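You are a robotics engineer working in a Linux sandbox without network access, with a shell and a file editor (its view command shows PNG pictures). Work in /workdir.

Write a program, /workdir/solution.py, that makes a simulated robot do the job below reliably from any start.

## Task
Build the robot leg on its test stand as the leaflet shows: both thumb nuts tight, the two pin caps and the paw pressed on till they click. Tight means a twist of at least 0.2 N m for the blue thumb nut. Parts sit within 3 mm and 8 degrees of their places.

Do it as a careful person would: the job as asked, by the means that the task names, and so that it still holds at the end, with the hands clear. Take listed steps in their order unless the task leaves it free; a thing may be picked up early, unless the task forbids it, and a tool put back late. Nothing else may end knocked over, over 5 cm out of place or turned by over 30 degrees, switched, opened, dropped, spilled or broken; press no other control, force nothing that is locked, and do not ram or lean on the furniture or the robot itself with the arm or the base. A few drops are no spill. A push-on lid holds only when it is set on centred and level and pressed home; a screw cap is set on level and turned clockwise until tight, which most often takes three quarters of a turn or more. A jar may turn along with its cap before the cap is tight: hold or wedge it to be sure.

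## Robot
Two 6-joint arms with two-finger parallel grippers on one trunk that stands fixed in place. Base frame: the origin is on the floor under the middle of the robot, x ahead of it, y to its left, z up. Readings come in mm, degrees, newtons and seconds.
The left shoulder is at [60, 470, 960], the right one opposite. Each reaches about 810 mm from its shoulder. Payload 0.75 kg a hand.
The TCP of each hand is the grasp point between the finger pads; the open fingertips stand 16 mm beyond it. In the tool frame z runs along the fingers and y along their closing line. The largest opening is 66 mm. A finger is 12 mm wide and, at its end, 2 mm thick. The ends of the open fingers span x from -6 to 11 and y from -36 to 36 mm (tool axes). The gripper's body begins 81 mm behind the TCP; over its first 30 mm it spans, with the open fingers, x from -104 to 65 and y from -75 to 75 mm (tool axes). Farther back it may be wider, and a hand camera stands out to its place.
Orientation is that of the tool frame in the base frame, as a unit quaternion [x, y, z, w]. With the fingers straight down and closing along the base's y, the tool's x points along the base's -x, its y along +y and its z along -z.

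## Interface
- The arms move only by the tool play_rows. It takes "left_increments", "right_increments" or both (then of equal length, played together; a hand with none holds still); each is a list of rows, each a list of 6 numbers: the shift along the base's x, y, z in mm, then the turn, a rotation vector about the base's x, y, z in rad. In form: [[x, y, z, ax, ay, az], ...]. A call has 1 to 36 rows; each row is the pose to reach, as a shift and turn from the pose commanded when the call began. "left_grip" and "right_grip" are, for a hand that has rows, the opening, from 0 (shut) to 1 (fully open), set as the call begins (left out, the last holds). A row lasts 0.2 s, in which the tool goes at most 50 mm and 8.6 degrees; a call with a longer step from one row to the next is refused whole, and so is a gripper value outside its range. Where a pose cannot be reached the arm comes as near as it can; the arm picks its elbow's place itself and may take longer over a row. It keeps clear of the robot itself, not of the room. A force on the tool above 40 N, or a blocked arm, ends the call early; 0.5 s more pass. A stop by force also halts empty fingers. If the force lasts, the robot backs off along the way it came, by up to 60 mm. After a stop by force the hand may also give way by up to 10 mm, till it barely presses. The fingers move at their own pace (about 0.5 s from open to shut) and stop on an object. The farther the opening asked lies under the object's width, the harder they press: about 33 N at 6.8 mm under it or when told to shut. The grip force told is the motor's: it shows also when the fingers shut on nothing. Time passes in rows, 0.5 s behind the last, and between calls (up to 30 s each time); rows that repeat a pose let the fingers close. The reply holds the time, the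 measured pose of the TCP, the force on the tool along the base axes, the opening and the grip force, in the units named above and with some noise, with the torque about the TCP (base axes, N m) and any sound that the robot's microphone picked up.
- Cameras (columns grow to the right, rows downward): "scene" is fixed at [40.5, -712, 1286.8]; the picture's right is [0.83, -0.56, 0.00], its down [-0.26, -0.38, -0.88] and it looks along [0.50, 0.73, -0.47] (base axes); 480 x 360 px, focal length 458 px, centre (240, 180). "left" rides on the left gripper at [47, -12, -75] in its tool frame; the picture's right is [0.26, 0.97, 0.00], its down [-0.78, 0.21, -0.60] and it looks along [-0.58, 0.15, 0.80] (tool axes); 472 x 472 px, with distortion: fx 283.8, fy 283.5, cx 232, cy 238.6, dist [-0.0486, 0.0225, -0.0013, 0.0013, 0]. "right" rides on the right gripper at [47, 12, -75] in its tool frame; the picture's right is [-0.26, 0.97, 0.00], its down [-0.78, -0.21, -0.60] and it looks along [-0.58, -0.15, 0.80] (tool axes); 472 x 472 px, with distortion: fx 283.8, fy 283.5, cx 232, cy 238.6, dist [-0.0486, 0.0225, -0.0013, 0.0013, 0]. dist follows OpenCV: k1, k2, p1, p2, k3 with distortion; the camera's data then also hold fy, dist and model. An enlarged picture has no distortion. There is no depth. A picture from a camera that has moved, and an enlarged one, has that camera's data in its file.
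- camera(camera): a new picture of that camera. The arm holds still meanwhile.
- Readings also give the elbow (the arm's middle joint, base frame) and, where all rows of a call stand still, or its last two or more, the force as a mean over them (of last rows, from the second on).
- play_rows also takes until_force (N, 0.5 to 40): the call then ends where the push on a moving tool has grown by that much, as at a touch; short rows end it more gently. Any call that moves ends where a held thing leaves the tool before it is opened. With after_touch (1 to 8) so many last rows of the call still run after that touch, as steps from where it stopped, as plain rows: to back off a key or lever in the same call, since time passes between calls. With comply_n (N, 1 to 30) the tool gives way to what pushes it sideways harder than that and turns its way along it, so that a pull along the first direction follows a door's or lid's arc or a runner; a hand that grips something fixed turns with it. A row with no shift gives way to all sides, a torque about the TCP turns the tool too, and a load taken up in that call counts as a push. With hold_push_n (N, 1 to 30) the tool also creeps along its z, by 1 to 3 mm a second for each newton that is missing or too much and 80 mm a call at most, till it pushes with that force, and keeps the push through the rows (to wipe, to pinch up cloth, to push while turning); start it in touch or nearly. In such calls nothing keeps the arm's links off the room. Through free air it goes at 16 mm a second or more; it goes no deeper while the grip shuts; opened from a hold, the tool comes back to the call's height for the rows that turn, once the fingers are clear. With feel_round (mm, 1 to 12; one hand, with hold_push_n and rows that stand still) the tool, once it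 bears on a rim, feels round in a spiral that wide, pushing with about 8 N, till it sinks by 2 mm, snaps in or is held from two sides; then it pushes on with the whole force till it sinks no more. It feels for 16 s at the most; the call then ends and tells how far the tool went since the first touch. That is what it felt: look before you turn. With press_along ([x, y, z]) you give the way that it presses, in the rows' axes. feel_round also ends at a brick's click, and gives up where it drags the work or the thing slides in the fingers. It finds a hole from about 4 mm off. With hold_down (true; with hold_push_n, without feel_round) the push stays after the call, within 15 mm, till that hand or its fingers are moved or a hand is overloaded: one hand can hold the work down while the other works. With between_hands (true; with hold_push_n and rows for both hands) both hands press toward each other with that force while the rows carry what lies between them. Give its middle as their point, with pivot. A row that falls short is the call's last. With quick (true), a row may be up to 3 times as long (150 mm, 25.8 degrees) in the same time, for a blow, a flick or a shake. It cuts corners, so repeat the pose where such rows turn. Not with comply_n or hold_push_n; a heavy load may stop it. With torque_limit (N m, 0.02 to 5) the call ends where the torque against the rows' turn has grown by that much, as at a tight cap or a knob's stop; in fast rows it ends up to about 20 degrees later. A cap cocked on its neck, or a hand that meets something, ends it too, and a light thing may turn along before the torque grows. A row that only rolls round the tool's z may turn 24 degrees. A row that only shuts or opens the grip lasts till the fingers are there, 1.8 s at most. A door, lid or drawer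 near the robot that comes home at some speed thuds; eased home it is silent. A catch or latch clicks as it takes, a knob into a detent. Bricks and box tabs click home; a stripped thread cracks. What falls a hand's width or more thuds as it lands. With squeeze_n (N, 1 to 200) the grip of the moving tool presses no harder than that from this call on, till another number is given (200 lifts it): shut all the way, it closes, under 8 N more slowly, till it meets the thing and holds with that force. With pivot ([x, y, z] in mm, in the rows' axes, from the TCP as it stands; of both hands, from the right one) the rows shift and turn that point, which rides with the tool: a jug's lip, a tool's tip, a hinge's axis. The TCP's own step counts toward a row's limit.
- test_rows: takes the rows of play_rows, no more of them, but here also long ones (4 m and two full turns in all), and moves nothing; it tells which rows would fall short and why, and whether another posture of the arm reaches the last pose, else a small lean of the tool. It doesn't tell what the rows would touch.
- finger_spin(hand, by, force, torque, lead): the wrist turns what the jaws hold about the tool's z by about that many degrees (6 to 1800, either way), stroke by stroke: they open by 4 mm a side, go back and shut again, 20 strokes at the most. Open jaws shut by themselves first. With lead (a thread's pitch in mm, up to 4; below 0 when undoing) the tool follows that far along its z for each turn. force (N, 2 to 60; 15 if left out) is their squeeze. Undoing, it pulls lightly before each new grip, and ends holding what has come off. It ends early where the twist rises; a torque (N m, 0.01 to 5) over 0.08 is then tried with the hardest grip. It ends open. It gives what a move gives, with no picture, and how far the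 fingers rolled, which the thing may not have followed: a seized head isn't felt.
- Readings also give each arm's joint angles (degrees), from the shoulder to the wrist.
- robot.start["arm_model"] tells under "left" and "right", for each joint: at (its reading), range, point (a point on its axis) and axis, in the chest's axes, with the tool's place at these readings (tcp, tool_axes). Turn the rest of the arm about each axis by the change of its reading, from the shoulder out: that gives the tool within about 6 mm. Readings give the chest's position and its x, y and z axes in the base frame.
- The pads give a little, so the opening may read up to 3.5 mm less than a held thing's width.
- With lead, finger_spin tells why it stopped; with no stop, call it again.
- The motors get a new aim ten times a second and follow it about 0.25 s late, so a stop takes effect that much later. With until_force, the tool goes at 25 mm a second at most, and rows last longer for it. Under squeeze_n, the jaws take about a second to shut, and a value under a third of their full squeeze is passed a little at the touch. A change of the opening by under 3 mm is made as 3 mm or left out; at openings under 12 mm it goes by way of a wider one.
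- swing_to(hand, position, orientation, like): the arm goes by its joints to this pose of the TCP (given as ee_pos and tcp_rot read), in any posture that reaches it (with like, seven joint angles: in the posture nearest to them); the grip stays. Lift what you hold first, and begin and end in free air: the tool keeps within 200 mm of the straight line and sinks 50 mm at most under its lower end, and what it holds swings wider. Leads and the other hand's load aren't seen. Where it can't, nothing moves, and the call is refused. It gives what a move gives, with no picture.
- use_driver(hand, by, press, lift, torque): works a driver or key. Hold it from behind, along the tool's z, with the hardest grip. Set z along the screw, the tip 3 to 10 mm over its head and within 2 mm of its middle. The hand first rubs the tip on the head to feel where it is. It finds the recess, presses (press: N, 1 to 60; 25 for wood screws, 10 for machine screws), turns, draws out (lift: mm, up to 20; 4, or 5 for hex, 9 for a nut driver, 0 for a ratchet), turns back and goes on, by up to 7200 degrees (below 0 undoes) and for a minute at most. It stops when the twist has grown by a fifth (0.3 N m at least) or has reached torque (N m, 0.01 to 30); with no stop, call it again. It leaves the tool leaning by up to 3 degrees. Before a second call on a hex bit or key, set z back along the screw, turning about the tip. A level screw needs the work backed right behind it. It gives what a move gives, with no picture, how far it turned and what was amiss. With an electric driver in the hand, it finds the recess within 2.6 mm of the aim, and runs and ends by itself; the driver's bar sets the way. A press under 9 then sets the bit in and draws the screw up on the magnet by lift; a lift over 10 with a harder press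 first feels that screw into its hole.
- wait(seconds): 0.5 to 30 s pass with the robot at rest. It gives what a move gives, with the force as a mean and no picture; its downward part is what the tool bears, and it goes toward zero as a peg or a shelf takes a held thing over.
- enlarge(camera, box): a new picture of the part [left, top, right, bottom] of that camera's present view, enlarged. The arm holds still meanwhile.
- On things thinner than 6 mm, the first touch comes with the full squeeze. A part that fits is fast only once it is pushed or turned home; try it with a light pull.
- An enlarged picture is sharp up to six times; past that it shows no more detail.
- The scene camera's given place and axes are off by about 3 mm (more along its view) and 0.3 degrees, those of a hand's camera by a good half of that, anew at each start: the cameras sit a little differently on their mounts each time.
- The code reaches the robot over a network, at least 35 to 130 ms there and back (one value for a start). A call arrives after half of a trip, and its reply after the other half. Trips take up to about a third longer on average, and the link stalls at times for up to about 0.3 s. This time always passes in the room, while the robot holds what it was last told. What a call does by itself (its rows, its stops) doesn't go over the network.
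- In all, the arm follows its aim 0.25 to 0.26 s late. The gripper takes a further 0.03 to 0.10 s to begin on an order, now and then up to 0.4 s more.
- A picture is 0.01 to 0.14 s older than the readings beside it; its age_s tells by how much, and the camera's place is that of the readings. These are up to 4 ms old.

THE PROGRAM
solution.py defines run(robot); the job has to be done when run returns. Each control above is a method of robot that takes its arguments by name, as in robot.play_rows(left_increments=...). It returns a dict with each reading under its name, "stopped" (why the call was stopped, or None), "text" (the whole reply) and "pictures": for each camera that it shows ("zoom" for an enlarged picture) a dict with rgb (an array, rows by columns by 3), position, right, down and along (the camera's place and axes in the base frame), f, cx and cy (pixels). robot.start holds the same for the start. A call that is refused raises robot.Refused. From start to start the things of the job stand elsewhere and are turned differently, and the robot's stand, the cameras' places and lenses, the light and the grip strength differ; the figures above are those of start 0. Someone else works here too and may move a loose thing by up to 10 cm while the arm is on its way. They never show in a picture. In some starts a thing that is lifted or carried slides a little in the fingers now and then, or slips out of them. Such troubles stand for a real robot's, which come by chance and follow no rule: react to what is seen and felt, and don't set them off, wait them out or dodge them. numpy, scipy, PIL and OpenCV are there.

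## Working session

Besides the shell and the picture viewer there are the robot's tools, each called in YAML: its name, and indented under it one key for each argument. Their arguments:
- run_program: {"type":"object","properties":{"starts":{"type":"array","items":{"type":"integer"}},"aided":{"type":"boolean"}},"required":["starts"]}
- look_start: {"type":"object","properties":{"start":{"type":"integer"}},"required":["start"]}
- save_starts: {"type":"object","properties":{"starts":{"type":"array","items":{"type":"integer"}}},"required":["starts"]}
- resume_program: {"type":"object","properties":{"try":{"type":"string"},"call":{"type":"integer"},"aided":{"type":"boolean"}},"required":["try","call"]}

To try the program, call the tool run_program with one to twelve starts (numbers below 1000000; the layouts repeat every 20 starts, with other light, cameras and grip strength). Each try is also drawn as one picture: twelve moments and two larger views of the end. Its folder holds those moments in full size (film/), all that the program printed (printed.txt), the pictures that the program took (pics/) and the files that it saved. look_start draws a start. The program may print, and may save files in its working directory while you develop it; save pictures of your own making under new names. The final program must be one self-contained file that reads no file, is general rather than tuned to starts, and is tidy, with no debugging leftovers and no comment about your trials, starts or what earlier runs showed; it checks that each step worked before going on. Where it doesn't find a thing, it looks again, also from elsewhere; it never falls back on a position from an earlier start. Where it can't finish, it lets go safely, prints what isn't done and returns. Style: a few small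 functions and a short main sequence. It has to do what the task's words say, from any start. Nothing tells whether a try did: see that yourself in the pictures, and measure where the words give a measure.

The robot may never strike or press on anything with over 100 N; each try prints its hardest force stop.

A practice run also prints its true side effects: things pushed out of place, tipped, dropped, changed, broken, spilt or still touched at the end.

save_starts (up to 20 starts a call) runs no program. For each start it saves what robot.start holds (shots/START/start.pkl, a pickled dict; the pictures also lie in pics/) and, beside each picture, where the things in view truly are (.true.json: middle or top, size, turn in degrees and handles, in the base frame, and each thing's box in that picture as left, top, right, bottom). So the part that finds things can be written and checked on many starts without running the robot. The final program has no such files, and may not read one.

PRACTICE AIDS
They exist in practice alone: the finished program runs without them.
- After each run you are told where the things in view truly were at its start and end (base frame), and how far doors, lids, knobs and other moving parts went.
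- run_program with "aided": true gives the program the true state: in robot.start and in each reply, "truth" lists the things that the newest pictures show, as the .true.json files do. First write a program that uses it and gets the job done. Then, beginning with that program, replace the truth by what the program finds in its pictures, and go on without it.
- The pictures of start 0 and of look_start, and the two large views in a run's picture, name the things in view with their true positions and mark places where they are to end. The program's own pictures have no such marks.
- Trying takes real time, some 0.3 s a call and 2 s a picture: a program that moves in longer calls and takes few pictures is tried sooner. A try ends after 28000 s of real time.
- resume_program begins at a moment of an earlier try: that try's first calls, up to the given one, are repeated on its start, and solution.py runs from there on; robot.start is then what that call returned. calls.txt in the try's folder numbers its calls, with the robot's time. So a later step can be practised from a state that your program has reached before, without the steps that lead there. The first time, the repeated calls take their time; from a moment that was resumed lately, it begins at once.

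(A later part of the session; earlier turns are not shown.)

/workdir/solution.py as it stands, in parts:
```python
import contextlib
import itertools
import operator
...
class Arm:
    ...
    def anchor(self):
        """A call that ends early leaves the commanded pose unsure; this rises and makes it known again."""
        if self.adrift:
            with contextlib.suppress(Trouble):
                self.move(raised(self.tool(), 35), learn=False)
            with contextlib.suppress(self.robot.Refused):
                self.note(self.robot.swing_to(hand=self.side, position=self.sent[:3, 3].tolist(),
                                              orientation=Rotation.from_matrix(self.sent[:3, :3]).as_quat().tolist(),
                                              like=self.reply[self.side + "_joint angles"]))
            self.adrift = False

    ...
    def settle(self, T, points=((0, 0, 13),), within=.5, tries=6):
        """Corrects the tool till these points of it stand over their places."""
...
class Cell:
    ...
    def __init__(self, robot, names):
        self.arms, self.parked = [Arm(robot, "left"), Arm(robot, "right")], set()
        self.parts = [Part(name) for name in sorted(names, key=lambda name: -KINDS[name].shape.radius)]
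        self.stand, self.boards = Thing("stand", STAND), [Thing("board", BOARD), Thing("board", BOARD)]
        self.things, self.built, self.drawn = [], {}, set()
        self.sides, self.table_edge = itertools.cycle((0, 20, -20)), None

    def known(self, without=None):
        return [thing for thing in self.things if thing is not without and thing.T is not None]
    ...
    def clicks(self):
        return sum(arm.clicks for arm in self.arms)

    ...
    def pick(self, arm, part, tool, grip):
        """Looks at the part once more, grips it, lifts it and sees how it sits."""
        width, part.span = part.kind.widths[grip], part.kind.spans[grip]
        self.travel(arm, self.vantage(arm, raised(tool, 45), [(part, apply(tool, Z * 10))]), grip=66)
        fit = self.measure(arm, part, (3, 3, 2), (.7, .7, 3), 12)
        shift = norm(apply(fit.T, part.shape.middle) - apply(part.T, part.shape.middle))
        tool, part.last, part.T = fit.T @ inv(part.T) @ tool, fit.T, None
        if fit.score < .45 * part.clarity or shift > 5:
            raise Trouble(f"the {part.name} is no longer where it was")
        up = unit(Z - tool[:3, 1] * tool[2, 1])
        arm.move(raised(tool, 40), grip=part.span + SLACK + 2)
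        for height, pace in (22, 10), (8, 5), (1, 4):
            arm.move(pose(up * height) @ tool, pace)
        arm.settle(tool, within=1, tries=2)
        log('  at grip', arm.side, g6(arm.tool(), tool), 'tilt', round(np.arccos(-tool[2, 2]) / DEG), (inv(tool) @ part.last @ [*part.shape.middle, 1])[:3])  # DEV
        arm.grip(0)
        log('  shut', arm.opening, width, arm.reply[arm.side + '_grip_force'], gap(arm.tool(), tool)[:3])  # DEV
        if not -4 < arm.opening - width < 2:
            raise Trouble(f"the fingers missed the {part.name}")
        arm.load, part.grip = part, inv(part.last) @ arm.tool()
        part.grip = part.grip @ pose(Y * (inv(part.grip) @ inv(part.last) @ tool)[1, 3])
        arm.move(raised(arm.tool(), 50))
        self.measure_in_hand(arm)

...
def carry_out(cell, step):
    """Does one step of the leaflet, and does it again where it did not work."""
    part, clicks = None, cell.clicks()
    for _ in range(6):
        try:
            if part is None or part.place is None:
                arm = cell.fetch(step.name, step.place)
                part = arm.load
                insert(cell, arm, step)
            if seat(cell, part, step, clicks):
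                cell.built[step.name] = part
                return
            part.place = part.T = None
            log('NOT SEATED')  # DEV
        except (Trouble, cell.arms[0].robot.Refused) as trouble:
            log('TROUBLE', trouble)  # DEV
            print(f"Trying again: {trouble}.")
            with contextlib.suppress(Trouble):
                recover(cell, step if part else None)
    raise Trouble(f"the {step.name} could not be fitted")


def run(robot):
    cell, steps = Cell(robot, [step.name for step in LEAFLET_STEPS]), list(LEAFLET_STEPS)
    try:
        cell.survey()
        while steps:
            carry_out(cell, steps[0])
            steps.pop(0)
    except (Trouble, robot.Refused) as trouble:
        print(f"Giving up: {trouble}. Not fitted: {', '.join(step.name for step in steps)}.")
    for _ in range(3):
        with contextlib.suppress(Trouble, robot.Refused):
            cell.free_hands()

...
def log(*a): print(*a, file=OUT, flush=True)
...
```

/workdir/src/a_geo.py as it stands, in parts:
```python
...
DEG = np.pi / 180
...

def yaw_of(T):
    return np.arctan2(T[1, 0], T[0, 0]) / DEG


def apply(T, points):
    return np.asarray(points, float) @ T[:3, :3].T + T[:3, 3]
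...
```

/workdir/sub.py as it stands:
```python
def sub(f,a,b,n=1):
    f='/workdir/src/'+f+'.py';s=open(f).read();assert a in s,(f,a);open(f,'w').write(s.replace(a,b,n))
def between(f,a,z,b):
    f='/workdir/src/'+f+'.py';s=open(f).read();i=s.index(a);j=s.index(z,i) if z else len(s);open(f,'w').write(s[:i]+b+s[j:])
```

```bash
cd /workdir && cat > e.py <<'EOF'
from sub import *
sub('h_cell',"""        arm.settle(tool, within=1, tries=2)
        log('  at grip'""","""        arm.settle(tool, within=1, tries=4)
        log('  at grip'""")
sub('i_build',"""    part, clicks = None, cell.clicks()
    for _ in range(6):""","""    part, clicks = None, cell.clicks()
    for _ in range(6):""")
sub('i_build',"except (Trouble, cell.arms[0].robot.Refused) as trouble:","except cell.setbacks as trouble:")
sub('i_build',"""            with contextlib.suppress(Trouble):
                recover""","""            with contextlib.suppress(*cell.setbacks):
                recover""")
sub('h_cell',"""        self.sides, self.table_edge = itertools.cycle((0, 20, -20)), None
""","""        self.sides, self.table_edge = itertools.cycle((0, 20, -20)), None
        self.setbacks = Trouble, robot.Refused, ValueError, IndexError, cv2.error
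""")
sub('j_main',"except (Trouble, robot.Refused) as trouble:","except cell.setbacks as trouble:")
sub('j_main',"contextlib.suppress(Trouble, robot.Refused)","contextlib.suppress(*cell.setbacks)")
sub('i_build',"log('TROUBLE', trouble)","log('TROUBLE', trouble, '' if isinstance(trouble, Trouble) else __import__('traceback').format_exc()[-600:])")
sub('a_geo',"import contextlib\n",'''"""Builds the robot leg on its test stand, in the leaflet's order.

The hand cameras find the boards, the stand and the parts by fitting models to edges and colours, and the boards
and the stand also show how far the arms' readings are off. Each part is gripped (and put down for a new grip where
it lies badly), measured in the fingers, rubbed onto its guides, checked from two sides, and pressed or screwed home.
"""
import contextlib
''')
EOF
python e.py
cat > final.py <<'EOF'
import glob,ast,re,builtins
s=''.join(open(f).read() for f in sorted(glob.glob('src/*.py')))
s=''.join(l for l in s.splitlines(True) if '# DEV' not in l)
open('solution.py','w').write(s)
t=ast.parse(s)
defs={};uses=set()
for n in ast.walk(t):
    if isinstance(n,(ast.FunctionDef,ast.ClassDef)): defs[n.name]=n.lineno
    elif isinstance(n,ast.Name):
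        (uses.add(n.id) if isinstance(n.ctx,ast.Load) else defs.setdefault(n.id,n.lineno))
    elif isinstance(n,ast.Attribute):
        (uses.add(n.attr) if isinstance(n.ctx,ast.Load) else defs.setdefault(n.attr,n.lineno))
    elif isinstance(n,ast.arg): defs.setdefault(n.arg,n.lineno)
    elif isinstance(n,ast.alias): defs[(n.asname or n.name)]=0
    elif isinstance(n,ast.ExceptHandler) and n.name: defs[n.name]=n.lineno
print('unused',[(k,v) for k,v in defs.items() if k not in uses])
print('undefined',{n.id for n in ast.walk(t) if isinstance(n,ast.Name) and n.id not in defs and not hasattr(builtins,n.id)})
for f in ast.walk(t):
    if isinstance(f,ast.FunctionDef):
        st={n.id for n in ast.walk(f) if isinstance(n,ast.Name) and isinstance(n.ctx,ast.Store)}|{a.arg for a in f.args.args}
        ld={n.id for n in ast.walk(f) if isinstance(n,ast.Name) and isinstance(n.ctx,ast.Load)}
        if st-ld-{'_','self'}: print('local',f.name,st-ld-{'_','self'})
L=s.splitlines();print(len(L),'lines; >120:',sum(len(l)>120 for l in L),'max',max(map(len,L)))
EOF
python final.py; cat src/c_fit.py src/d_parts.py
```

```text
unused [('yaw_of', 47), ('run', 1684), ('_', 644)]
undefined set()
1695 lines; >120: 39 max 147

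# ---------------------------------------------------------------- fitting shapes to pictures


class View:
    """An enlarged picture from a hand's camera, with the arm's readings at that moment."""

    def __init__(self, picture, arm):
        self.rgb, self.arm, self.opening = np.asarray(picture["rgb"]), arm, arm.opening
        self.q = backward(inv(arm.shoulder) @ camera_pose(picture) @ inv(arm.told_mount))
        self.f, self.centre = picture["f"], np.array([picture["cx"], picture["cy"]]) - .5
        self.size = np.array(self.rgb.shape[1::-1])
        self.blurred, self.colours = {}, None
        self.place()

    def place(self):
        self.tool = self.arm.tool(self.q)
        self.T = self.tool @ self.arm.mount
        self.screens = [(FINGER, self.tool @ T, self.arm.blind) for T in fingers(self.opening)]

    @classmethod
    def foreseen(cls, arm, tool):
        """What the hand's camera would take in with the tool at this pose."""
        view = cls.__new__(cls)
        view.arm, view.q, view.opening = arm, arm.joints(tool), arm.opening
        view.f, view.centre, view.size = 281, np.array([232, 238]), np.array([472, 472])
        view.place()
        return view

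    def project(self, points):
        c = apply(inv(self.T), points)
        return c[..., :2] / np.maximum(c[..., 2:], 1) * self.f + self.centre, c

    def rays(self, pixels):
        d = (np.asarray(pixels, float) - self.centre) / self.f
        return np.concatenate([d, np.ones_like(d[..., :1])], -1) @ self.T[:3, :3].T

    def on_level(self, pixels, z):
        d = self.rays(pixels)
        return self.T[:3, 3] + d * (z - self.T[2, 3]) / np.minimum(d[..., 2:], -1e-3)

    def sample(self, pixels, blur=1.):
        """The light at these pixels."""
        if blur not in self.blurred:
            self.blurred[blur] = cv2.GaussianBlur((self.rgb.astype("f4") + 12) ** 2.2, (0, 0), blur)
        return cv2.remap(self.blurred[blur], pixels.astype("f4"), None, cv2.INTER_LINEAR, borderMode=cv2.BORDER_REPLICATE)

    def shows(self, points, screens=(), border=4):
        pixels, c = self.project(points)
        seen = (c[:, 2] > 15) & (pixels > border).all(1) & (pixels < self.size - 1 - border).all(1)
        for shape, T, margin in [*screens, *self.screens]:
            back = inv(T)
            seen[seen] = ~shape.hides(apply(back, points[seen]), apply(back, self.T[:3, 3]), margin)
        return seen


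def gain(light):
    """What makes a step in the light equally telling in bright and in dark places."""
    return .23 * light.mean(-1) ** -.77


class Edges:
    """For each edge point of a shape that a view shows, the colour steps found across it."""

    def __init__(self, view, shape, T, reach, screens=(), most=500):
        index = shape.outline(apply(inv(T), view.T[:3, 3]))
        index = index[view.shows(apply(T, shape.points[index]), [(shape, T, -.1), *screens])]
        self.index = index = index[::len(index) // most + 1]
        self.view, self.local = view, shape.points[index]
        points = apply(T, self.local)
        self.pixels, c = view.project(points)
        along = unit(view.project(points + shape.tangents[index] @ T[:3, :3].T * .1)[0] - self.pixels)
        self.normals = along[:, ::-1] * [1, -1]
        self.scale = view.f / c[:, 2]
        self.offsets = self.weights = np.zeros((0, 5))
        if not len(index) or not reach:
            return
        pixels = reach * np.median(self.scale)
        step = int(np.clip(pixels // 12 + 1, 1, 6))
        across = np.arange(-int(pixels / step) - 4, int(pixels / step) + 5) * step
        line = self.pixels[:, None] + across[:, None] * self.normals[:, None]
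        profile = sum(view.sample(line + s * step * along[:, None], .7 * step) for s in (-2, 0, 2)) / 3
        slope = norm(profile[:, 2:] - profile[:, :-2], axis=2)
        left, mid, right = slope[:, :-2], slope[:, 1:-1], slope[:, 2:]
        floor = np.percentile(slope, 25, axis=1, keepdims=True)
        peak = np.where((mid > left) & (mid >= right), np.maximum((mid - floor) * gain(profile[:, 2:-2]) - .08, 0), 0)
        place = across[2:-2] + step * .5 * (left - right) / np.minimum(left + right - 2 * mid, -1e-6)
        best = np.argsort(-peak, axis=1)[:, :5]
        self.offsets = np.take_along_axis(place, best, 1)
        strength = np.take_along_axis(peak, best, 1)
        self.weights = strength / (strength + .5)

    def match(self, T, tolerance):
        """Misses (mm), their weights and their change with a step of T."""
        points = apply(T, self.local)
        pixels, c = self.view.project(points)
        shift = np.sum((pixels - self.pixels) * self.normals, 1)
        misses = (self.offsets - shift[:, None]) / self.scale[:, None]
        width = np.maximum(tolerance, 1 / self.scale)[:, None]
        weights = self.weights / (1 + (misses / width) ** 2) ** 2
        pick = np.arange(len(points)), weights.argmax(1)
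        across = np.c_[self.normals, -np.sum(self.normals * c[:, :2], 1) / c[:, 2]] @ self.view.T[:3, :3].T
        return misses[pick], weights[pick], np.c_[across, np.cross(points - T[:3, 3], across)]


def spread(shift, turn):
    """Information matrix of a pose known to so many mm and degrees (one number or three each)."""
    return np.diag(np.r_[np.ones(3) * shift, np.ones(3) * turn * DEG] ** -2.)


class Fit:
    """The pose near a guess at which a shape's edges lie best on those of the views.

    The prior tells how well the guess is known, about the origin and along the axes of a frame.
    """

    def __init__(self, shape, guess, views, prior, reach=4., screens=(), finest=.15, frame=None, start=None):
        frame = pose(apply(guess, shape.middle)) if frame is None else frame
        lever = np.eye(6)
        lever[:3, 3:] = np.cross(np.eye(3), frame[:3, 3] - guess[:3, 3]).T
        lever = np.kron(np.eye(2), frame[:3, :3].T) @ lever
        prior, self.T = lever.T @ prior @ lever, guess if start is None else start
        while True:
            edges = [Edges(view, shape, self.T, reach, screens) for view in views]
            for tolerance in np.array([.6, .5, .4, .3]) * reach:
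                misses, weights, slopes = map(np.concatenate, zip(*[e.match(self.T, tolerance) for e in edges]))
                noise = np.concatenate([np.maximum(tolerance, 1.5 / e.scale) for e in edges])
                pull = slopes.T * weights / noise ** 2 / 2
                self.information = pull @ slopes
                self.T = moved(self.T, np.linalg.solve(self.information + prior, pull @ misses + prior @ gap(guess, self.T)))
            if reach * .3 <= finest:
                break
            reach = max(reach / 2, finest / .3 - 1e-9)
        self.count = len(weights)
        self.score = weights.sum() / (len(weights) + 10)


def ridges(view, step):
    """For eight directions, how near each step-th pixel lies to an edge across that direction."""
    light, ways = view.sample(np.indices(view.size // step + 1).T * step, .6 * step), ring(1, 0, n=16)[:8, :2]
    down, right = np.gradient(light, axis=(0, 1)) * gain(light)[..., None] * 2
    contrasts = np.float32([norm(right * x + down * y, axis=2) for x, y in ways])
    for contrast, way in zip(contrasts, ways.round().astype(int)):
        top = np.max([np.roll(contrast, way, (1, 0)), np.roll(contrast, -way, (1, 0)), .9 * contrasts.max(0)], 0)
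        strength = (contrast - .1).clip(0) * (contrast >= top)
        yield cv2.GaussianBlur(strength / (strength + .4), (0, 0), 1.2) * 3


def sweep(view, shape, guesses, reach, screens=()):
    """Slides the shape's edges over the view from each guess; gives the three best agreements, with their poses."""
    scale = view.f / max(view.project(apply(guesses[0], shape.middle))[1][2], 50)
    step, results = max(round(scale / 2), 1), []
    r = int(reach * scale / step) + 1
    if (step, "ridges") not in view.blurred:
        view.blurred[step, "ridges"] = list(ridges(view, step))
    contrast = np.pad(view.blurred[step, "ridges"], ((0, 0), (r, r), (r, r)))
    windows = np.lib.stride_tricks.sliding_window_view(contrast, (2 * r + 1,) * 2, (1, 2))
    for T in guesses:
        edges = Edges(view, shape, T, 0, screens, most=200)
        ways = (np.arctan2(*edges.normals.T[::-1]) / np.pi * 8).round().astype(int) % 8
        columns, rows = (edges.pixels / step).round().astype(int).T
        met = windows[ways, rows, columns].sum(0) / (len(ways) + 10)
        peaks = np.argsort(-met * (met == cv2.dilate(met, np.ones((3, 3)))), None)[:3]
        shifts = (np.c_[divmod(peaks, 2 * r + 1)[::-1]] - r) * step / scale
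        results.append([(met.flat[k], pose(view.T[:3, :2] @ shift) @ T) for k, shift in zip(peaks, shifts)])
    return results


def locate(view, shape, guess, prior, reach, screens=(), frame=None):
    """The best fit within the reach (mm) of a guess."""
    starts = [guess, *[T for _, T in sweep(view, shape, [guess], reach, screens)[0]]]
    fits = [Fit(shape, guess, [view], prior, 2.5, screens, frame=frame, start=T) for T in starts]
    return max(fits, key=lambda fit: fit.score - .005 * norm(gap(fit.T, guess)[:3]))


def agree(shape, guess, views, prior, screens):
    """How well the shape suits each view where it suits them best together, and that pose."""
    T = Fit(shape, guess, views, prior, 2.5, screens, finest=.3).T
    return np.mean([Fit(shape, T, [view], spread(1, .5), 1.5, screens).score for view in views]), T


# ---------------------------------------------------------------- the things, each in its own frame

TABLE = 740
MID, SHAFT, KNEE = 107, 52, 167         # along the thigh from the hip stud
LEVER = -11.83, 25.38                   # the crank's pin from the shaft, and the shin's from the knee
BEAM = flat(0, 0, 0, -40)               # the shin's beam from the knee
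FOOT = apply(BEAM, (100, 0, 0))[:2]


def disc(colour, r, z, x=0, y=0, facing=1):
    return colour, ring(r, z, x, y, 24), Z * facing


def block(colour, x0, x1, y0, y1, z0, z1, T=np.eye(4)):
    return colour, apply(T, slab(z0, z1, rect(x0, x1, y0, y1)))


def barrel(colour, r, height, low, high):
    return colour, lathe([(r - low, 0), (r, low + .01), (r, height - high), (r - high, height)])


def bore(r, z0, z1, x=0, n=24, start=0):
    return [ring(r, z, x, 0, n, start) for z in (z0, z1)]


FORK = flat(KNEE, 0, 0) @ BEAM
STAND = Shape([("black", slab(0, 10, *[ring(10, 0, x, y) for x in (-8, 252) for y in (-75, 41)])),
               *[(None, slab(10, 38, ring(8, 0, x))) for x in (0, MID)],
               *[(None, pin(3, 38, 84, x)) for x in (0, MID)],
               *[("grey", slab(10, z, ring(6, 0, x + LEVER[0], LEVER[1]))) for x, z in ((SHAFT, 55), (KNEE, 48))],
               block("grey", 67, 109, -13.45, 13.45, 10, 47.6, FORK),
               *[block("grey", 67, 79, 9 * s, 13.45 * s, 47.6, 55.9, FORK) for s in (1, -1)]],
              [("white", rect(12, 112, -73.7, -60.5, 10), Z)], spacing=2)
BOARD = Shape([block("green", -125, 125, -140, 140, 0, 11), block("grey", -125, 125, 134, 140, 11, 26.7)], spacing=3)
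CRADLES = Shape([block("grey", x - 4, x + 4, y + a * s, y + b * s, 11, z) for y, end, half in ((-102, 65, 16), (-44, 40, 7), (12, 60, 12.5))
                 for x in (end, -end) for a, b, z in ((0, half + 9, 19), (half + 2, half + 9, 24)) for s in (1, -1)], spacing=9)
LEAFLET = Shape([(None, np.vstack([rect(0, 150, -210, 210), rect(148, 150, -210, 210, 260)]))], spacing=5)
LEAFLET_FOOT = Shape([block("white", 0, 60, -210, 210, 0, 1), block("wood", -25, 0, -210, 210, 0, 1)], spacing=20)
CHEST = Shape([block(None, -450, 400, 270, 600, 0, 310)], spacing=50)        # beyond the left board
BENCH = Shape([block(None, -450, 400, -600, -285, 0, 70)], spacing=50)       # beyond the right board
BLOB = Shape([barrel("any", 7, 8, 1, 1)], spacing=5)
SPOT = Shape([barrel(None, 12, 25, 1, 1)], spacing=5)
FRAME = Shape([("slate", slab(0, 8, ring(14, 0), ring(14, 0, KNEE), rect(42, 72, -17.5, 17.5))),
               (None, pin(3.95, 8, 33.8, KNEE, chamfer=1.2))], [],
              [bore(3.35, 0, 8), bore(3.35, 0, 8, MID), [rect(21.65, 62.35, -10.35, 10.35, z) for z in (0, 8)]], 1.5)
ROD = Shape([("orange", slab(0, 6, ring(7, 0), ring(7, 0, KNEE - SHAFT)))], [],
            [bore(3.35, 0, 6, x) for x in (0, KNEE - SHAFT)], 1.5)
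COVER = Shape([("white", slab(0, 6, ring(12.5, 0), ring(12.5, 0, KNEE)))], [],
              [bore(r, 0, 6, x) for r, x in ((3.35, 0), (3.35, MID), (4.35, KNEE))], 1.5)
SHIN = Shape([("grey", slab(0, 15, ring(16, 0))), ("grey", slab(0, 15, ring(12.1, 0), ring(7, 0, *LEVER))),
              ("grey", apply(BEAM, slab(0, 15, rect(0, .1, -13.1, 13.1), rect(54.9, 55, -8.25, 8.25)))),
              block("grey", 54, 100, -8.25, 8.25, 0, 15, BEAM), ("grey", slab(0, 15, ring(11, 0, *FOOT))),
              (None, pin(3, 15, 28, *LEVER)), (None, pin(4, 15, 25, *FOOT))], [],
             [bore(11.15, 9, 15, n=36), bore(11.15, 0, 5, n=36), bore(5.95, 5, 9)], 1.5)
SERVO = Shape([block("black", -19.77, 19.77, -9.9, 9.9, 0, 34.3), block("black", -26.7, 26.7, -9.3, 9.3, 27.2, 29.7),
               ("brass", slab(35.7, 43.7, ring(4.62, 0, 10, n=6, start=-5)))],
              [*[disc("brass", 2.07, 29.7, 23.9 * s, 5 * t) for s in (1, -1) for t in (1, -1)],
               *[("purple", rect(-19.7, 19.7, 8.3, 21.5, 9.9 * s)[:, [0, 2, 1]], s * Y) for s in (1, -1)],
               *[("purple", rect(-9.9, 9.9, 8.3, 21.5, 19.77 * s)[:, [2, 0, 1]], s * X) for s in (1, -1)]])
CRANK = Shape([("orange", slab(0, 8, ring(9.5, 0), ring(7, 0, *LEVER))), (None, pin(3, 8, 21, *LEVER))], [],
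              [bore(4.8, 0, 8, n=6, start=-5)])
BEARING = Shape([barrel(None, 11, 7, .7, .7)],
                [disc(colour, r, z, facing=s) for z, s in ((7, 1), (0, -1)) for colour, r in (("blue", 9.3), (None, 6))],
                [bore(4.1, 0, 7)])
SPACER = Shape([barrel(None, 7.5, 20, .7, .7)], [], [bore(3.3, 0, 20)])
CAP = Shape([barrel("white", 8, 10.5, 0, 1.5)], [disc(None, 3.2, 0, facing=-1)] * 4)
NUT = Shape([("blue", lathe([(12.7, 5.3), (12.2, 14.9)])), ("brass", slab(0, 5.3, ring(7, 0)))],
            [disc(None, 3.3, 0, facing=-1)], [[ring(3.3, 14.1), ring(4.15, 14.9)]])
PAW = Shape([("black", lathe([(15.9, 0), (16, 13.3), (13, 17.5)]))], [disc("black", 4.2, 0, facing=-1)])

FINGER = Shape([("black", np.vstack([rect(-2.2, 7.9, 0, 1.4, 17), rect(-22.2, 20.3, 5, 27.8, -45)])),
                block("black", -22, 29, 7, 32, -85, -45)], spacing=2)
PALM = Shape([block("black", -25, 33, -78, 78, -115, -78), block("black", 30, 68, -38, 38, -100, -62),
              block("black", -106, -45, -28, 28, -155, -100), block("black", -45, 45, -45, 45, -240, -115)], spacing=7)
MIRROR = np.diag([1., -1, 1, 1])


def fingers(opening):
    """Both fingers' poses in the tool's frame."""
    return [side @ pose(Y * opening / 2) for side in (np.eye(4), MIRROR)]
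```

```bash
cd /workdir && cat > e.py <<'EOF'
from sub import *
sub('a_geo','''def yaw_of(T):
    return np.arctan2(T[1, 0], T[0, 0]) / DEG


''','')
open('exp/log.py','a').write('def yaw_of(T): return np.arctan2(T[1, 0], T[0, 0]) / DEG\n')
EOF
python e.py; python final.py; cat src/e_colour.py src/f_calib.py src/g_plan.py
```

```text
unused [('run', 1680), ('_', 640)]
undefined set()
1691 lines; >120: 39 max 147


# ---------------------------------------------------------------- finding things by their colours

# brightness, red over green and blue over green (logarithms), against the green of the boards
PALETTE = dict(green=(0, 0, 0), wood=(.08, .28, -.12), black=(-.85, .15, .11), white=(.3, .17, .07),
               grey=(-.1, .1, .14), slate=(-.54, .03, .23), blue=(-.25, -.22, .55), orange=(-.3, .7, -.52),
               purple=(-.78, .44, .5), brass=(-.2, .36, -.38))
ALIKE = dict(black=["slate", "purple"], slate=["black", "grey"], white=["grey"], grey=["white", "slate"], purple=["black"],
             brass=["orange", "wood"], orange=["brass"], blue=["slate"], steel=["slate", "black"])
COLOURS = list(PALETTE)


def tones(rgb):
    x = np.log(cv2.GaussianBlur(rgb.astype("f4"), (0, 0), .8) + 10)
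    return np.dstack([x.mean(2), x[..., 0] - x[..., 1], x[..., 2] - x[..., 1]])


def board_green(views):
    """The tone of the boards in one camera's views of the table."""
    seen = np.vstack([tones(view.rgb)[:230:3, ::3].reshape(-1, 3) for view in views])
    seen = seen[seen[:, 0] > np.percentile(seen[:, 0], 35)]
    green = np.median(seen[seen[:, 1:].sum(1) < np.percentile(seen[:, 1:].sum(1), 15)], 0)
    for _ in range(3):
        green = np.median(seen[norm(seen[:, 1:] - green[1:], axis=1) < .08], 0)
    return green


def paint(view, shape, T, shrink=1):
    """The shape's coloured faces as polygons in the view, the nearest last."""
    eye, polygons = view.T[:3, 3], []
    faces = sorted(zip(shape.colours, shape.solids), key=lambda solid: apply(T, solid[1])[:, 2].max())
    faces += [(c, points) for c, points, normal in shape.marks if T[:3, :3] @ normal @ (eye - apply(T, points[0])) > 0]
    for colour, points in faces:
        c = apply(inv(view.T) @ T, points)
        front, back = c[c[:, 2] > 20, None], c[c[:, 2] <= 20]
        if len(front):
            cuts = front + (back - front) * (20 - front[..., 2:]) / (back[:, 2:] - front[..., 2:])
            c = np.vstack([front[:, 0], cuts.reshape(-1, 3)])
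            pixels = (c[:, :2] / c[:, 2:] * view.f + view.centre) / shrink
            polygons.append((colour or "steel", cv2.convexHull(pixels.round().astype("i4"))))
    return polygons


def colour_map(view):
    """Each pixel's colour, as an index into the palette; -1 where the fingers are."""
    if view.colours is None:
        tone, palette = tones(view.rgb) - view.arm.green, np.array(list(PALETTE.values()), "f4")
        ground = (norm(tone[..., None, 1:] - palette[:2, 1:], axis=3).min(2) < .05) & (tone[..., 0] > -.7)
        if ground.mean() > .05:
            tone[..., 0] -= np.median(tone[ground, 0])
        view.colours = np.argmin([np.square((tone - p) * np.float32([.25, 1, 1])).sum(2) for p in palette], 0).astype("i2")
        ahead = view.T[:3, 3] + 150 * unit(view.rays(np.mgrid[2:view.size[1]:4, 2:view.size[0]:4][::-1].transpose(1, 2, 0)))
        shown = view.shows(ahead.reshape(-1, 3), border=0).reshape(ahead.shape[:2])
        view.colours[cv2.resize(shown.astype("u1"), tuple(view.size), interpolation=cv2.INTER_NEAREST) == 0] = -1
    return view.colours


def unexplained(view, known):
    """The view's colours, with -2 where they may belong to a known thing."""
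    colours = colour_map(view).copy()
    vivid = np.isin(colours, [COLOURS.index(colour) for colour in ("orange", "blue", "white")])
    for thing in known:
        for colour, polygon in paint(view, thing.shape, thing.T):
            mask = cv2.fillConvexPoly(np.zeros(colours.shape, "u1"), polygon, 1)
            mask = cv2.polylines(mask, [polygon], True, 1, int(view.f / 55)) > 0
            if colour not in ("green", "steel"):
                mask &= (worth(colour)[colours] > 0) | ~(vivid | (colour == "black"))
            if colour != "green":
                colours[mask] = -2
    return colours


def worth(colour):
    """How much each colour of the palette, a known thing and an unseen place speak for this colour."""
    own = dict(steel=("white", "grey"), any=COLOURS[2:]).get(colour, [colour])
    return np.float32([1 if c in own else .4 if c in ALIKE.get(colour, ()) else -1 if c in ("green", "wood") else -.4
                       for c in COLOURS] + [-.25, 0])


def match(view, layers, shape, guesses, reach, shrink=1):
    """Slides the shape over a view's colours from each guess; gives the area found in its colours, and the pose."""
    maps, results = {}, []
    for T in guesses:
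        middle = apply(T, shape.middle)
        pixel, c = view.project(middle)
        scale = view.f / max(c[2], 50) / shrink
        r, rim = int(reach * scale) + 1, int(min(12, shape.radius / 4) * scale) + 1
        faces = paint(view, shape, T, shrink)
        corners = np.vstack([polygon for _, polygon in faces])[:, 0]
        low = np.maximum(corners.min(0) - rim, -r)
        size = np.maximum(np.minimum(corners.max(0) + rim + 1, view.size // shrink + r) - low, 1)
        colours = list(dict(faces))
        labels = np.zeros(size[::-1], "u1")
        for colour, polygon in faces:
            cv2.fillConvexPoly(labels, polygon - low.astype("i4"), colours.index(colour) + 1)
        halo = (cv2.dilate(labels, np.ones((2 * rim + 1,) * 2, "u1")) > 0) & (labels == 0)
        score = -1e-3 * norm(np.mgrid[-r:r + 1, -r:r + 1], axis=0) / r * (labels > 0).sum()
        for k, colour in enumerate(colours):
            if colour not in maps:
                votes = worth(colour)[np.array(layers)]
                votes = np.float32(votes.sum(0) / (np.count_nonzero(votes, 0) + .5))
                maps[colour] = cv2.blur(votes, (shrink, shrink))[::shrink, ::shrink]
            part = cv2.warpAffine(maps[colour], np.c_[np.eye(2), r - low], tuple(map(int, size + 2 * r)))
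            score += cv2.matchTemplate(part, np.float32(labels == k + 1), cv2.TM_CCORR)
            if k == 0:
                score -= cv2.matchTemplate(np.maximum(part, 0), np.float32(halo), cv2.TM_CCORR)
        shift = (np.array(np.unravel_index(score.argmax(), score.shape)[::-1]) - r) * shrink
        results.append((score.max() / scale ** 2, pose(view.on_level(pixel + shift, middle[2]) - middle) @ T))
    return results


class Overview(View):
    """The table from high above, pieced together from several views."""

    def __init__(self, views, known=(), grain=4):
        self.T = pose((490, 80, TABLE + 4000), np.diag([1., -1, -1]))
        self.f, self.size = 4000 / grain, np.array([620, 1200]) // grain
        self.centre, self.maps = self.size / 2, [(view, unexplained(view, known)) for view in views]
        self.table, self.rise = np.ones(self.size[::-1], "u1"), 0
        layers, margin = self.layers(0), np.ones((28 // grain + 1,) * 2)
        bare = np.isin(layers, (0, 1)).sum(0) > (layers != -1).sum(0) / 2
        bare = cv2.morphologyEx(bare.astype("u1"), cv2.MORPH_OPEN, margin)
        if bare.any():
            self.table = cv2.erode(cv2.fillConvexPoly(bare, cv2.convexHull(np.argwhere(bare)[:, ::-1]), 1), margin)
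        level = self.on_level(np.indices(self.size).T, TABLE + 27)
        self.rise = Ground(known).depths(np.eye(4), level[..., None, :], [3])[0].clip(0, 50)[..., None]

    def layers(self, height):
        """What each view shows at this height over the table or on top of tall things, where it looks down steeply."""
        level, layers = self.on_level(np.indices(self.size).T, TABLE + height + self.rise), []
        for view, colours in self.maps:
            layers.append(cv2.remap(colours, view.project(level)[0].astype("f4"), None, cv2.INTER_NEAREST, borderValue=-1))
            layers[-1][unit(view.T[:3, 3] - level)[..., 2] < .5] = -1
        return np.where(self.table, layers, COLOURS.index("wood"))

    def find(self, shape, x, y, reach, yaws, heights=(8,)):
        guesses = [flat(x, y, TABLE, yaw) @ pose(-shape.middle * [1, 1, 0]) for yaw in yaws]
        return max([found for z in heights for found in match(self, self.layers(z), shape, guesses, reach)], key=first)


def recognise(kind, views, point, known, ground, hints=()):
    """How well a part of this kind, somewhere near a point, can agree with two views, and at which pose."""
    shape, eyes = kind.shape, np.array([view.T[:3, 3] for view in views])
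    layers = [[unexplained(view, known)] for view in views]
    screens = [(thing.shape, thing.T, -.1) for thing in known]

    def unsupported(T):
        sunk, afloat = ground.depths(T, shape.corners, (-3, 6)) * np.array([1, -1])
        return max(sunk - 3, afloat - 9, 0)

    def cross(one, other):
        rays = unit(np.array([apply(T, shape.middle) for _, T in (one, other)]) - eyes)
        ends = eyes + rays * np.linalg.lstsq(rays.T * [1, -1], eyes[1] - eyes[0], rcond=None)[0][:, None]
        T = pose(ends.mean(0), one[1][:3, :3]) @ pose(-shape.middle)
        return (one[0] + other[0]) / (1 + (norm(ends[0] - ends[1]) + unsupported(T)) ** 2 / 64), T

    def rate(guesses, reach, by_edges=kind.round):
        found = [sweep(view, shape, guesses, reach, screens if reach < 9 else ()) if by_edges else
                 zip(match(view, layer, shape, guesses, reach, int(view.f / 160) + 1)) for view, layer in zip(views, layers)]
        return sorted([max(itertools.starmap(cross, itertools.product(*pair)), key=first) for pair in zip(*found)], key=first)

    def refine(T, steps, reach, by_edges=kind.round):
        for step in steps:
            turned = [T @ about(shape.middle, axis * step * DEG) for axis in (0 * X, X, -X, Y, -Y, Z, -Z)]
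            T = rate(turned, reach, by_edges)[-1][1]
        return T

    def polish(T, turn, bonus=1):
        score, T = agree(shape, T, views, spread(3, turn), screens)
        upright = 0 if kind.round else (T @ kind.twins)[:, 2, 2].max()
        return score * bonus * (1 + .05 * upright) / (1 + unsupported(T) / 4), T

    rated = rate([pose(point, R) @ pose(-shape.middle) for R in kind.attitudes], 22)
    fits = [polish(rate([T], 6)[0][1], 8) for T in hints]
    while rated and len(fits) < 13:
        T = rated[-1][1]
        rated = [pair for pair in rated if kind.angle(pair[1], T) > 35]
        fits.append(polish(refine(T, (10, 5, 5, 2.5), 3), 12))
        T = fits[-1][1]
        axis = 2 if kind.round else abs(T[2, :3]).argmax()
        if abs(T[2, axis]) > (.985 if kind.round else .93):
            middle = apply(T, shape.middle)
            T = about(middle, rotvec(swing(T[:3, axis] * np.sign(T[2, axis]), Z))) @ T
            if not kind.round:
                T = rate([about(middle, Z * yaw * DEG) @ T for yaw in range(-12, 13, 3)], 8, True)[-1][1]
            fits.append(polish(T, (.01, .01, 3), 1.15))
    if not kind.round:
        fits.append(polish(refine(max(fits, key=first)[1], (9, 6, 6, 3), 6, True), 12))
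    for axis in X, Z:
        fits.append(polish(max(fits, key=first)[1] @ about(shape.middle, axis * np.pi), 8))
    return max(fits, key=first)


# ---------------------------------------------------------------- calibration

ERROR_SIZES = np.r_[1, 1, 1.5, 3, 3, 3, 10, 10, 5, .5, .5, 2, 2, 2, .25, .25, .25]


class Thing:
    """Something on the table; its pose T is None while that is not known."""

    def __init__(self, name, shape, T=None):
        self.name, self.shape, self.T = name, shape, T


def sight(views, landmarks, search):
    """Where each view shows each landmark, from the camera, and how well that is known."""
    sightings = []
    for view, (k, thing) in itertools.product(views, enumerate(landmarks)):
        if view.shows(apply(thing.T, thing.shape.probes)).mean() < .25:
            continue
        T, reach = thing.T, 3
        if search:
            turned = [T @ about(thing.shape.middle, Z * yaw * DEG) for yaw in (-6, -3, 0, 3, 6)]
            T, reach = max(match(view, [colour_map(view)], thing.shape, turned, search, 3), key=first)[1], 8
        others = [(other.shape, T @ inv(thing.T) @ other.T, 2) for other in landmarks if other is not thing]
        fit = Fit(thing.shape, T, [view], spread(reach, reach / 5), reach, others, finest=.5)
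        if fit.score > .25:
            known = inv(inv(fit.information + spread(500, 50)) + inv(spread(.3, .07)))
            sightings.append((view, k, inv(view.T) @ fit.T, known))
    return sightings


def calibrate(arms, views, landmarks, sightings):
    """Fits the arms' errors and the landmarks' places to the sightings; gives for each how many then agree."""
    size = 34 + 3 * len(landmarks)
    for tolerance in 30, 15, 8, 5, 4, 4:
        H = np.diag(np.r_[ERROR_SIZES, ERROR_SIZES, [100, 100, 1] * len(landmarks)] ** -2.)
        b = -H @ np.r_[arms[0].errors, arms[1].errors, np.zeros(size - 34)]
        misses = []
        for view, k, seen, known in sightings:
            view.place()
            A, column = np.zeros((6, size)), 17 * arms.index(view.arm)
            A[:, column:column + 17] = view.arm.slopes(view.q, landmarks[k].T[:3, 3])
            A[[0, 1, 5], 34 + 3 * k + np.arange(3)] = -1
            miss = gap(landmarks[k].T, view.T @ seen)
            misses.append(np.sqrt(miss @ known @ miss))
            pull = A.T @ known / (1 + (misses[-1] / tolerance) ** 2) ** (1 + (tolerance < 10))
            H, b = H + pull @ A, b + pull @ miss
        step = np.linalg.solve(H, b)
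        for arm, change in zip(arms, step[:34].reshape(2, 17)):
            arm.errors += change
        for thing, (x, y, turn) in zip(landmarks, step[34:].reshape(-1, 3)):
            thing.T = moved(thing.T, np.r_[x, y, 0, 0, 0, turn])
    for view in views:
        view.place()
    return np.bincount([k for (_, k, *_), miss in zip(sightings, misses) if miss < 4], minlength=len(landmarks))


# ---------------------------------------------------------------- choosing grips


def turns(axis, step, point=(0, 0, 0)):
    return np.array([about(point, axis * a * DEG) for a in range(0, 360, step)])


class Kind:
    """A kind of part: the ways to grip it, and the poses in which it looks and fits the same (twins).

    A pinch is its middle, the closing line's yaw, the part's width there, the length and height of the faces,
    and how much wider the part is above them.
    """

    def __init__(self, shape, pinches, twins=np.eye(4)[None]):
        self.shape, self.twins, self.round = shape, twins, len(twins) > 8
        if self.round:
            ups = [rot(X * tilt * DEG) @ Z for tilt in (0, 180, 90, 20, 40, 65, 120, 150)]
        elif shape.radius < 50:
            ups = [Z, -Z, *[up for a in np.arange(1, 7) * np.pi / 7 for up in ring(np.sin(a), np.cos(a), n=int(7 * np.sin(a)) * 2)]]
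        else:
            ups = [Z, -Z, Y, -Y]
        self.attitudes = [T[:3, :3] @ swing(up, Z) for up in ups
                          for T in turns(Z, 360 if self.round and abs(up[2]) > .99 else 20 if shape.radius < 50 else 8)]
        grips = []
        for (rank, pinch), turn in itertools.product(enumerate(pinches), turns(Y, 10)):
            middle, yaw, width, length, height, *overhang = pinch
            R = rot(Z * (yaw - 90) * DEG) @ turn[:3, :3]
            face = np.array([(x, 0, z) for x in np.arange(-length / 2, length / 2 + .1, 2)
                             for z in np.arange(.5 - height / 2, height / 2)]) @ turn[:3, :3]
            for x, z in itertools.product((-2, 3, 8), (17, 15, 13.5, 12, 10, 8, 5, 1)):
                u, _, w = (face + (x, 0, z)).T
                depth = np.min([16.5 - w, w + 6, u + 2.2 - .3 * (w - 17), 7.9 - .2 * (w - 17) - u], 0)
                held = np.clip(depth / 2 + .5, 0, 1).sum() / min(length / 2 + 1, 4)
                if held > 3:
                    cost = .03 * max(9 - held, 0) ** 2 + .01 * abs(x - 3) + .01 * abs(z - 9) + .1 * rank + 3 * (width < 10)
                    grips.append((pose(middle - R @ (x, 0, z), R), width, width + sum(overhang), cost))
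        grips = [grip for grip in grips if self.clears_hand(*grip[:2])]
        if not self.round:
            grips += [(grip @ flat(6, 0, 0, 180), *rest) for grip, *rest in grips]
        self.grips, self.widths, self.spans, self.costs = map(np.array, zip(*grips))

    def angle(self, A, B):
        """By how many degrees two poses of the part differ."""
        cosine = ((A[:3, :3] @ self.twins[:, :3, :3] * B[:3, :3]).sum((1, 2)).max() - 1) / 2
        return np.arccos(np.clip(cosine, -1, 1)) / DEG

    def clears_hand(self, grip, width):
        points = apply(inv(grip), self.shape.probes[::3])
        return self.round or PALM.distance(points).min() > 4 and not any(
            FINGER.inside(apply(inv(T), points)).any() for T in fingers(width + 2))


def either_side(shape, twins=np.eye(4)[None]):
    return np.vstack([twins, twins @ about(shape.middle, X * np.pi)])


ROUND = turns(Z, 15)
KINDS = dict(
    frame=Kind(FRAME, [((x, 0, 4), 90, w, 16, 8) for x, w in ((60, 35), (85, 34.2), (125, 31.2))]),
    servo=Kind(SERVO, [((0, 0, 25), 90, 19.8, 30, 17), ((0, 0, 12), 0, 39.5, 18, 22, 14),
                       *[((10, 0, 39.7), yaw, 8, 4.6, 8) for yaw in (25, 85, 145)]]),
    crank=Kind(CRANK, [((0, 0, 4), 25, 19, 0, 8)]),
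    bearing=Kind(BEARING, [((0, 0, 3.5), 90, 22, 0, 7)], either_side(BEARING, ROUND)),
    shin=Kind(SHIN, [((0, 0, 7.5), yaw, 32, 0, 15) for yaw in (45, 25, 65)] + [((46, -38.6, 8), 50, 16.6, 10, 14)]),
    rod=Kind(ROD, [((x, 0, 3), 90, 14, 16, 6) for x in (57.5, 37.5, 77.5)], either_side(ROD, turns(Z, 180, ROD.middle))),
    cap=Kind(CAP, [((0, 0, 5), 90, 16, 0, 9)], ROUND),
    spacer=Kind(SPACER, [((0, 0, z), 90, 15.1, 0, 12) for z in (14, 6)], either_side(SPACER, ROUND)),
    cover=Kind(COVER, [((x, 0, 3), 90, 25, 16, 6) for x in (60, 83, 120)], either_side(COVER)),
    nut=Kind(NUT, [((0, 0, 10), 90, 25.8, 0, 9)], ROUND),
    paw=Kind(PAW, [((0, 0, 7), 90, 32, 0, 13)], ROUND))

SLACK = 7           # by how much the fingers open beyond a part's width
SKIN = np.array([(x + (z - 17) * dx, y + (17 - z) * dy, z) for z in (17, 14.5, 12, 8, 4, -1, -7, -14, -22, -32, -45)
                 for x, dx in ((-2.5, .32), (3, .06), (8.2, -.2)) for y, dy in ((0, .05), (1.8, .43))])
HAND = np.vstack([SKIN, SKIN + Y * 33, SKIN * [1, -1, 1] - Y * 33, PALM.probes])


class Ground:
    """How high things stand on the table, cell by cell, also grown sideways by some margins."""
    CORNER, SIZE = np.array([100, -620]), (850, 1350)

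    def __init__(self, things):
        heights = np.full(self.SIZE, TABLE, "f4")
        for thing in things:
            for solid, planes in zip(thing.shape.solids, thing.shape.planes):
                outline = (apply(thing.T, solid)[:, :2] - self.CORNER).round().astype("i4")
                low, high = outline.min(0).clip(0, self.SIZE), (outline.max(0) + 1).clip(0, self.SIZE)
                if (high > low).all():
                    covered = cv2.fillConvexPoly(np.zeros(high - low, "u1"), cv2.convexHull((outline - low)[:, ::-1].astype("i4")), 1)
                    cells = np.argwhere(covered) + low
                    roofs = planes @ inv(thing.T)
                    roofs = roofs[roofs[:, 2] > .2]
                    top = (-((cells + self.CORNER) @ roofs[:, :2].T + roofs[:, 3]) / roofs[:, 2]).min(1, initial=apply(thing.T, solid)[:, 2].max())
                    np.maximum.at(heights, tuple(cells.T), top)
        self.grown = {r: cv2.dilate(heights, cv2.getStructuringElement(cv2.MORPH_ELLIPSE if r < 9 else cv2.MORPH_RECT, (2 * r + 1,) * 2))
                      for r in (1, 3, 6, 10, 25)}
        self.grown[-3] = cv2.erode(heights, np.ones((7, 7)))

    def depths(self, T, points, margins):
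        """How far each pose would have to rise for these points of it to clear everything, for each margin."""
        points = T[..., :3, :3].astype("f4") @ points.swapaxes(-1, -2).astype("f4") + T[..., :3, 3:].astype("f4")
        i, j = [(points[..., k, :] - (self.CORNER[k] - .5).astype("f4")).astype("i4").clip(0, self.SIZE[k] - 1) for k in (0, 1)]
        cells = i * self.SIZE[1] + j
        return [(self.grown[r].take(cells) - points[..., 2, :]).max(-1) for r in margins]

    def crowding(self, T, widths, slack, drop=0):
        """What it costs that the hand comes near things at these poses, and by how much it has to stay higher."""
        open_finger = SKIN + Y * (widths[:, None, None] + slack) / 2
        tips = SKIN[:18] + Y * widths[:, None, None] / 2
        points = np.concatenate([open_finger, tips], 1)
        tight, near, wide = self.depths(T, np.concatenate([points, points * [1, -1, 1]], 1), (1, 3, 6))
        palm, = self.depths(T, PALM.probes, [10])
        rise = np.maximum(np.maximum(tight + 1, palm + 3), 0)
        cost = .25 * rise + .2 * (near + 1 - rise).clip(0, 4) + .05 * (wide + 1 - rise).clip(0, 4) + .04 * (palm + 15 - rise).clip(0)
        return np.where(rise > drop, np.inf, cost), rise


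def strain(arm, T):
    """What it costs the arm to work at these poses and above them; infinite where it can't."""
    cost = 0
    for rise in 0, 55:
        q = arm.joints(pose(Z * rise) @ T)
        spare = np.minimum(q - LOWEST_JOINTS, HIGHEST_JOINTS - q)
        cost = cost + np.where(spare.min(-1) > 0, ((1 - spare / [10, 10, 30, 25, 15, 12]).clip(0) ** 2).sum(-1), np.inf)
    wrist = T[..., :3, 3] - 200 * T[..., :3, 2]
    from_trunk = np.hypot(wrist[..., 0] - 170, (abs(wrist[..., 1]) - 200).clip(0))
    cost = cost + np.where((from_trunk > 75) & (wrist[..., 0] > 100), (1 - (from_trunk - 75) / 30).clip(0) ** 2, np.inf)
    sight = -(T[..., 2, :3] @ unit(Z * 13 - arm.seat[:3, 3]))
    return cost + 1.5 * (1 + T[..., 2, 2]) + 3 * (.85 - sight).clip(0) ** 2 + .15 * (q[..., 3] / 90) ** 2


def options(arms, ground, kind, T, grips, widths, drop=0):
    """For each arm and grip, the least cost of holding the part so at T, with the tool's pose and its rise."""
    tools = T @ kind.twins[:, None] @ grips
    costs, rises = np.full((len(arms), *tools.shape[:2]), np.inf), np.zeros(tools.shape[:2])
    slant = abs(tools[..., 2, 1]) - abs(tools[..., 2, 1]).min()
    chosen = (tools[..., 2, 2] < -.4) & (slant < .45)
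    if chosen.any():
        costs[:, chosen] = [strain(arm, tools[chosen]) for arm in arms]
        chosen = np.isfinite(costs).any(0)
    if chosen.any():
        crowding, rises[chosen] = ground.crowding(tools[chosen], np.broadcast_to(widths, chosen.shape)[chosen], SLACK, drop)
        costs[:, chosen] += crowding + 10 * slant[chosen] ** 2
    best = costs.argmin(1), np.arange(len(grips))
    return costs.min(1), tools[best], rises[best]
```

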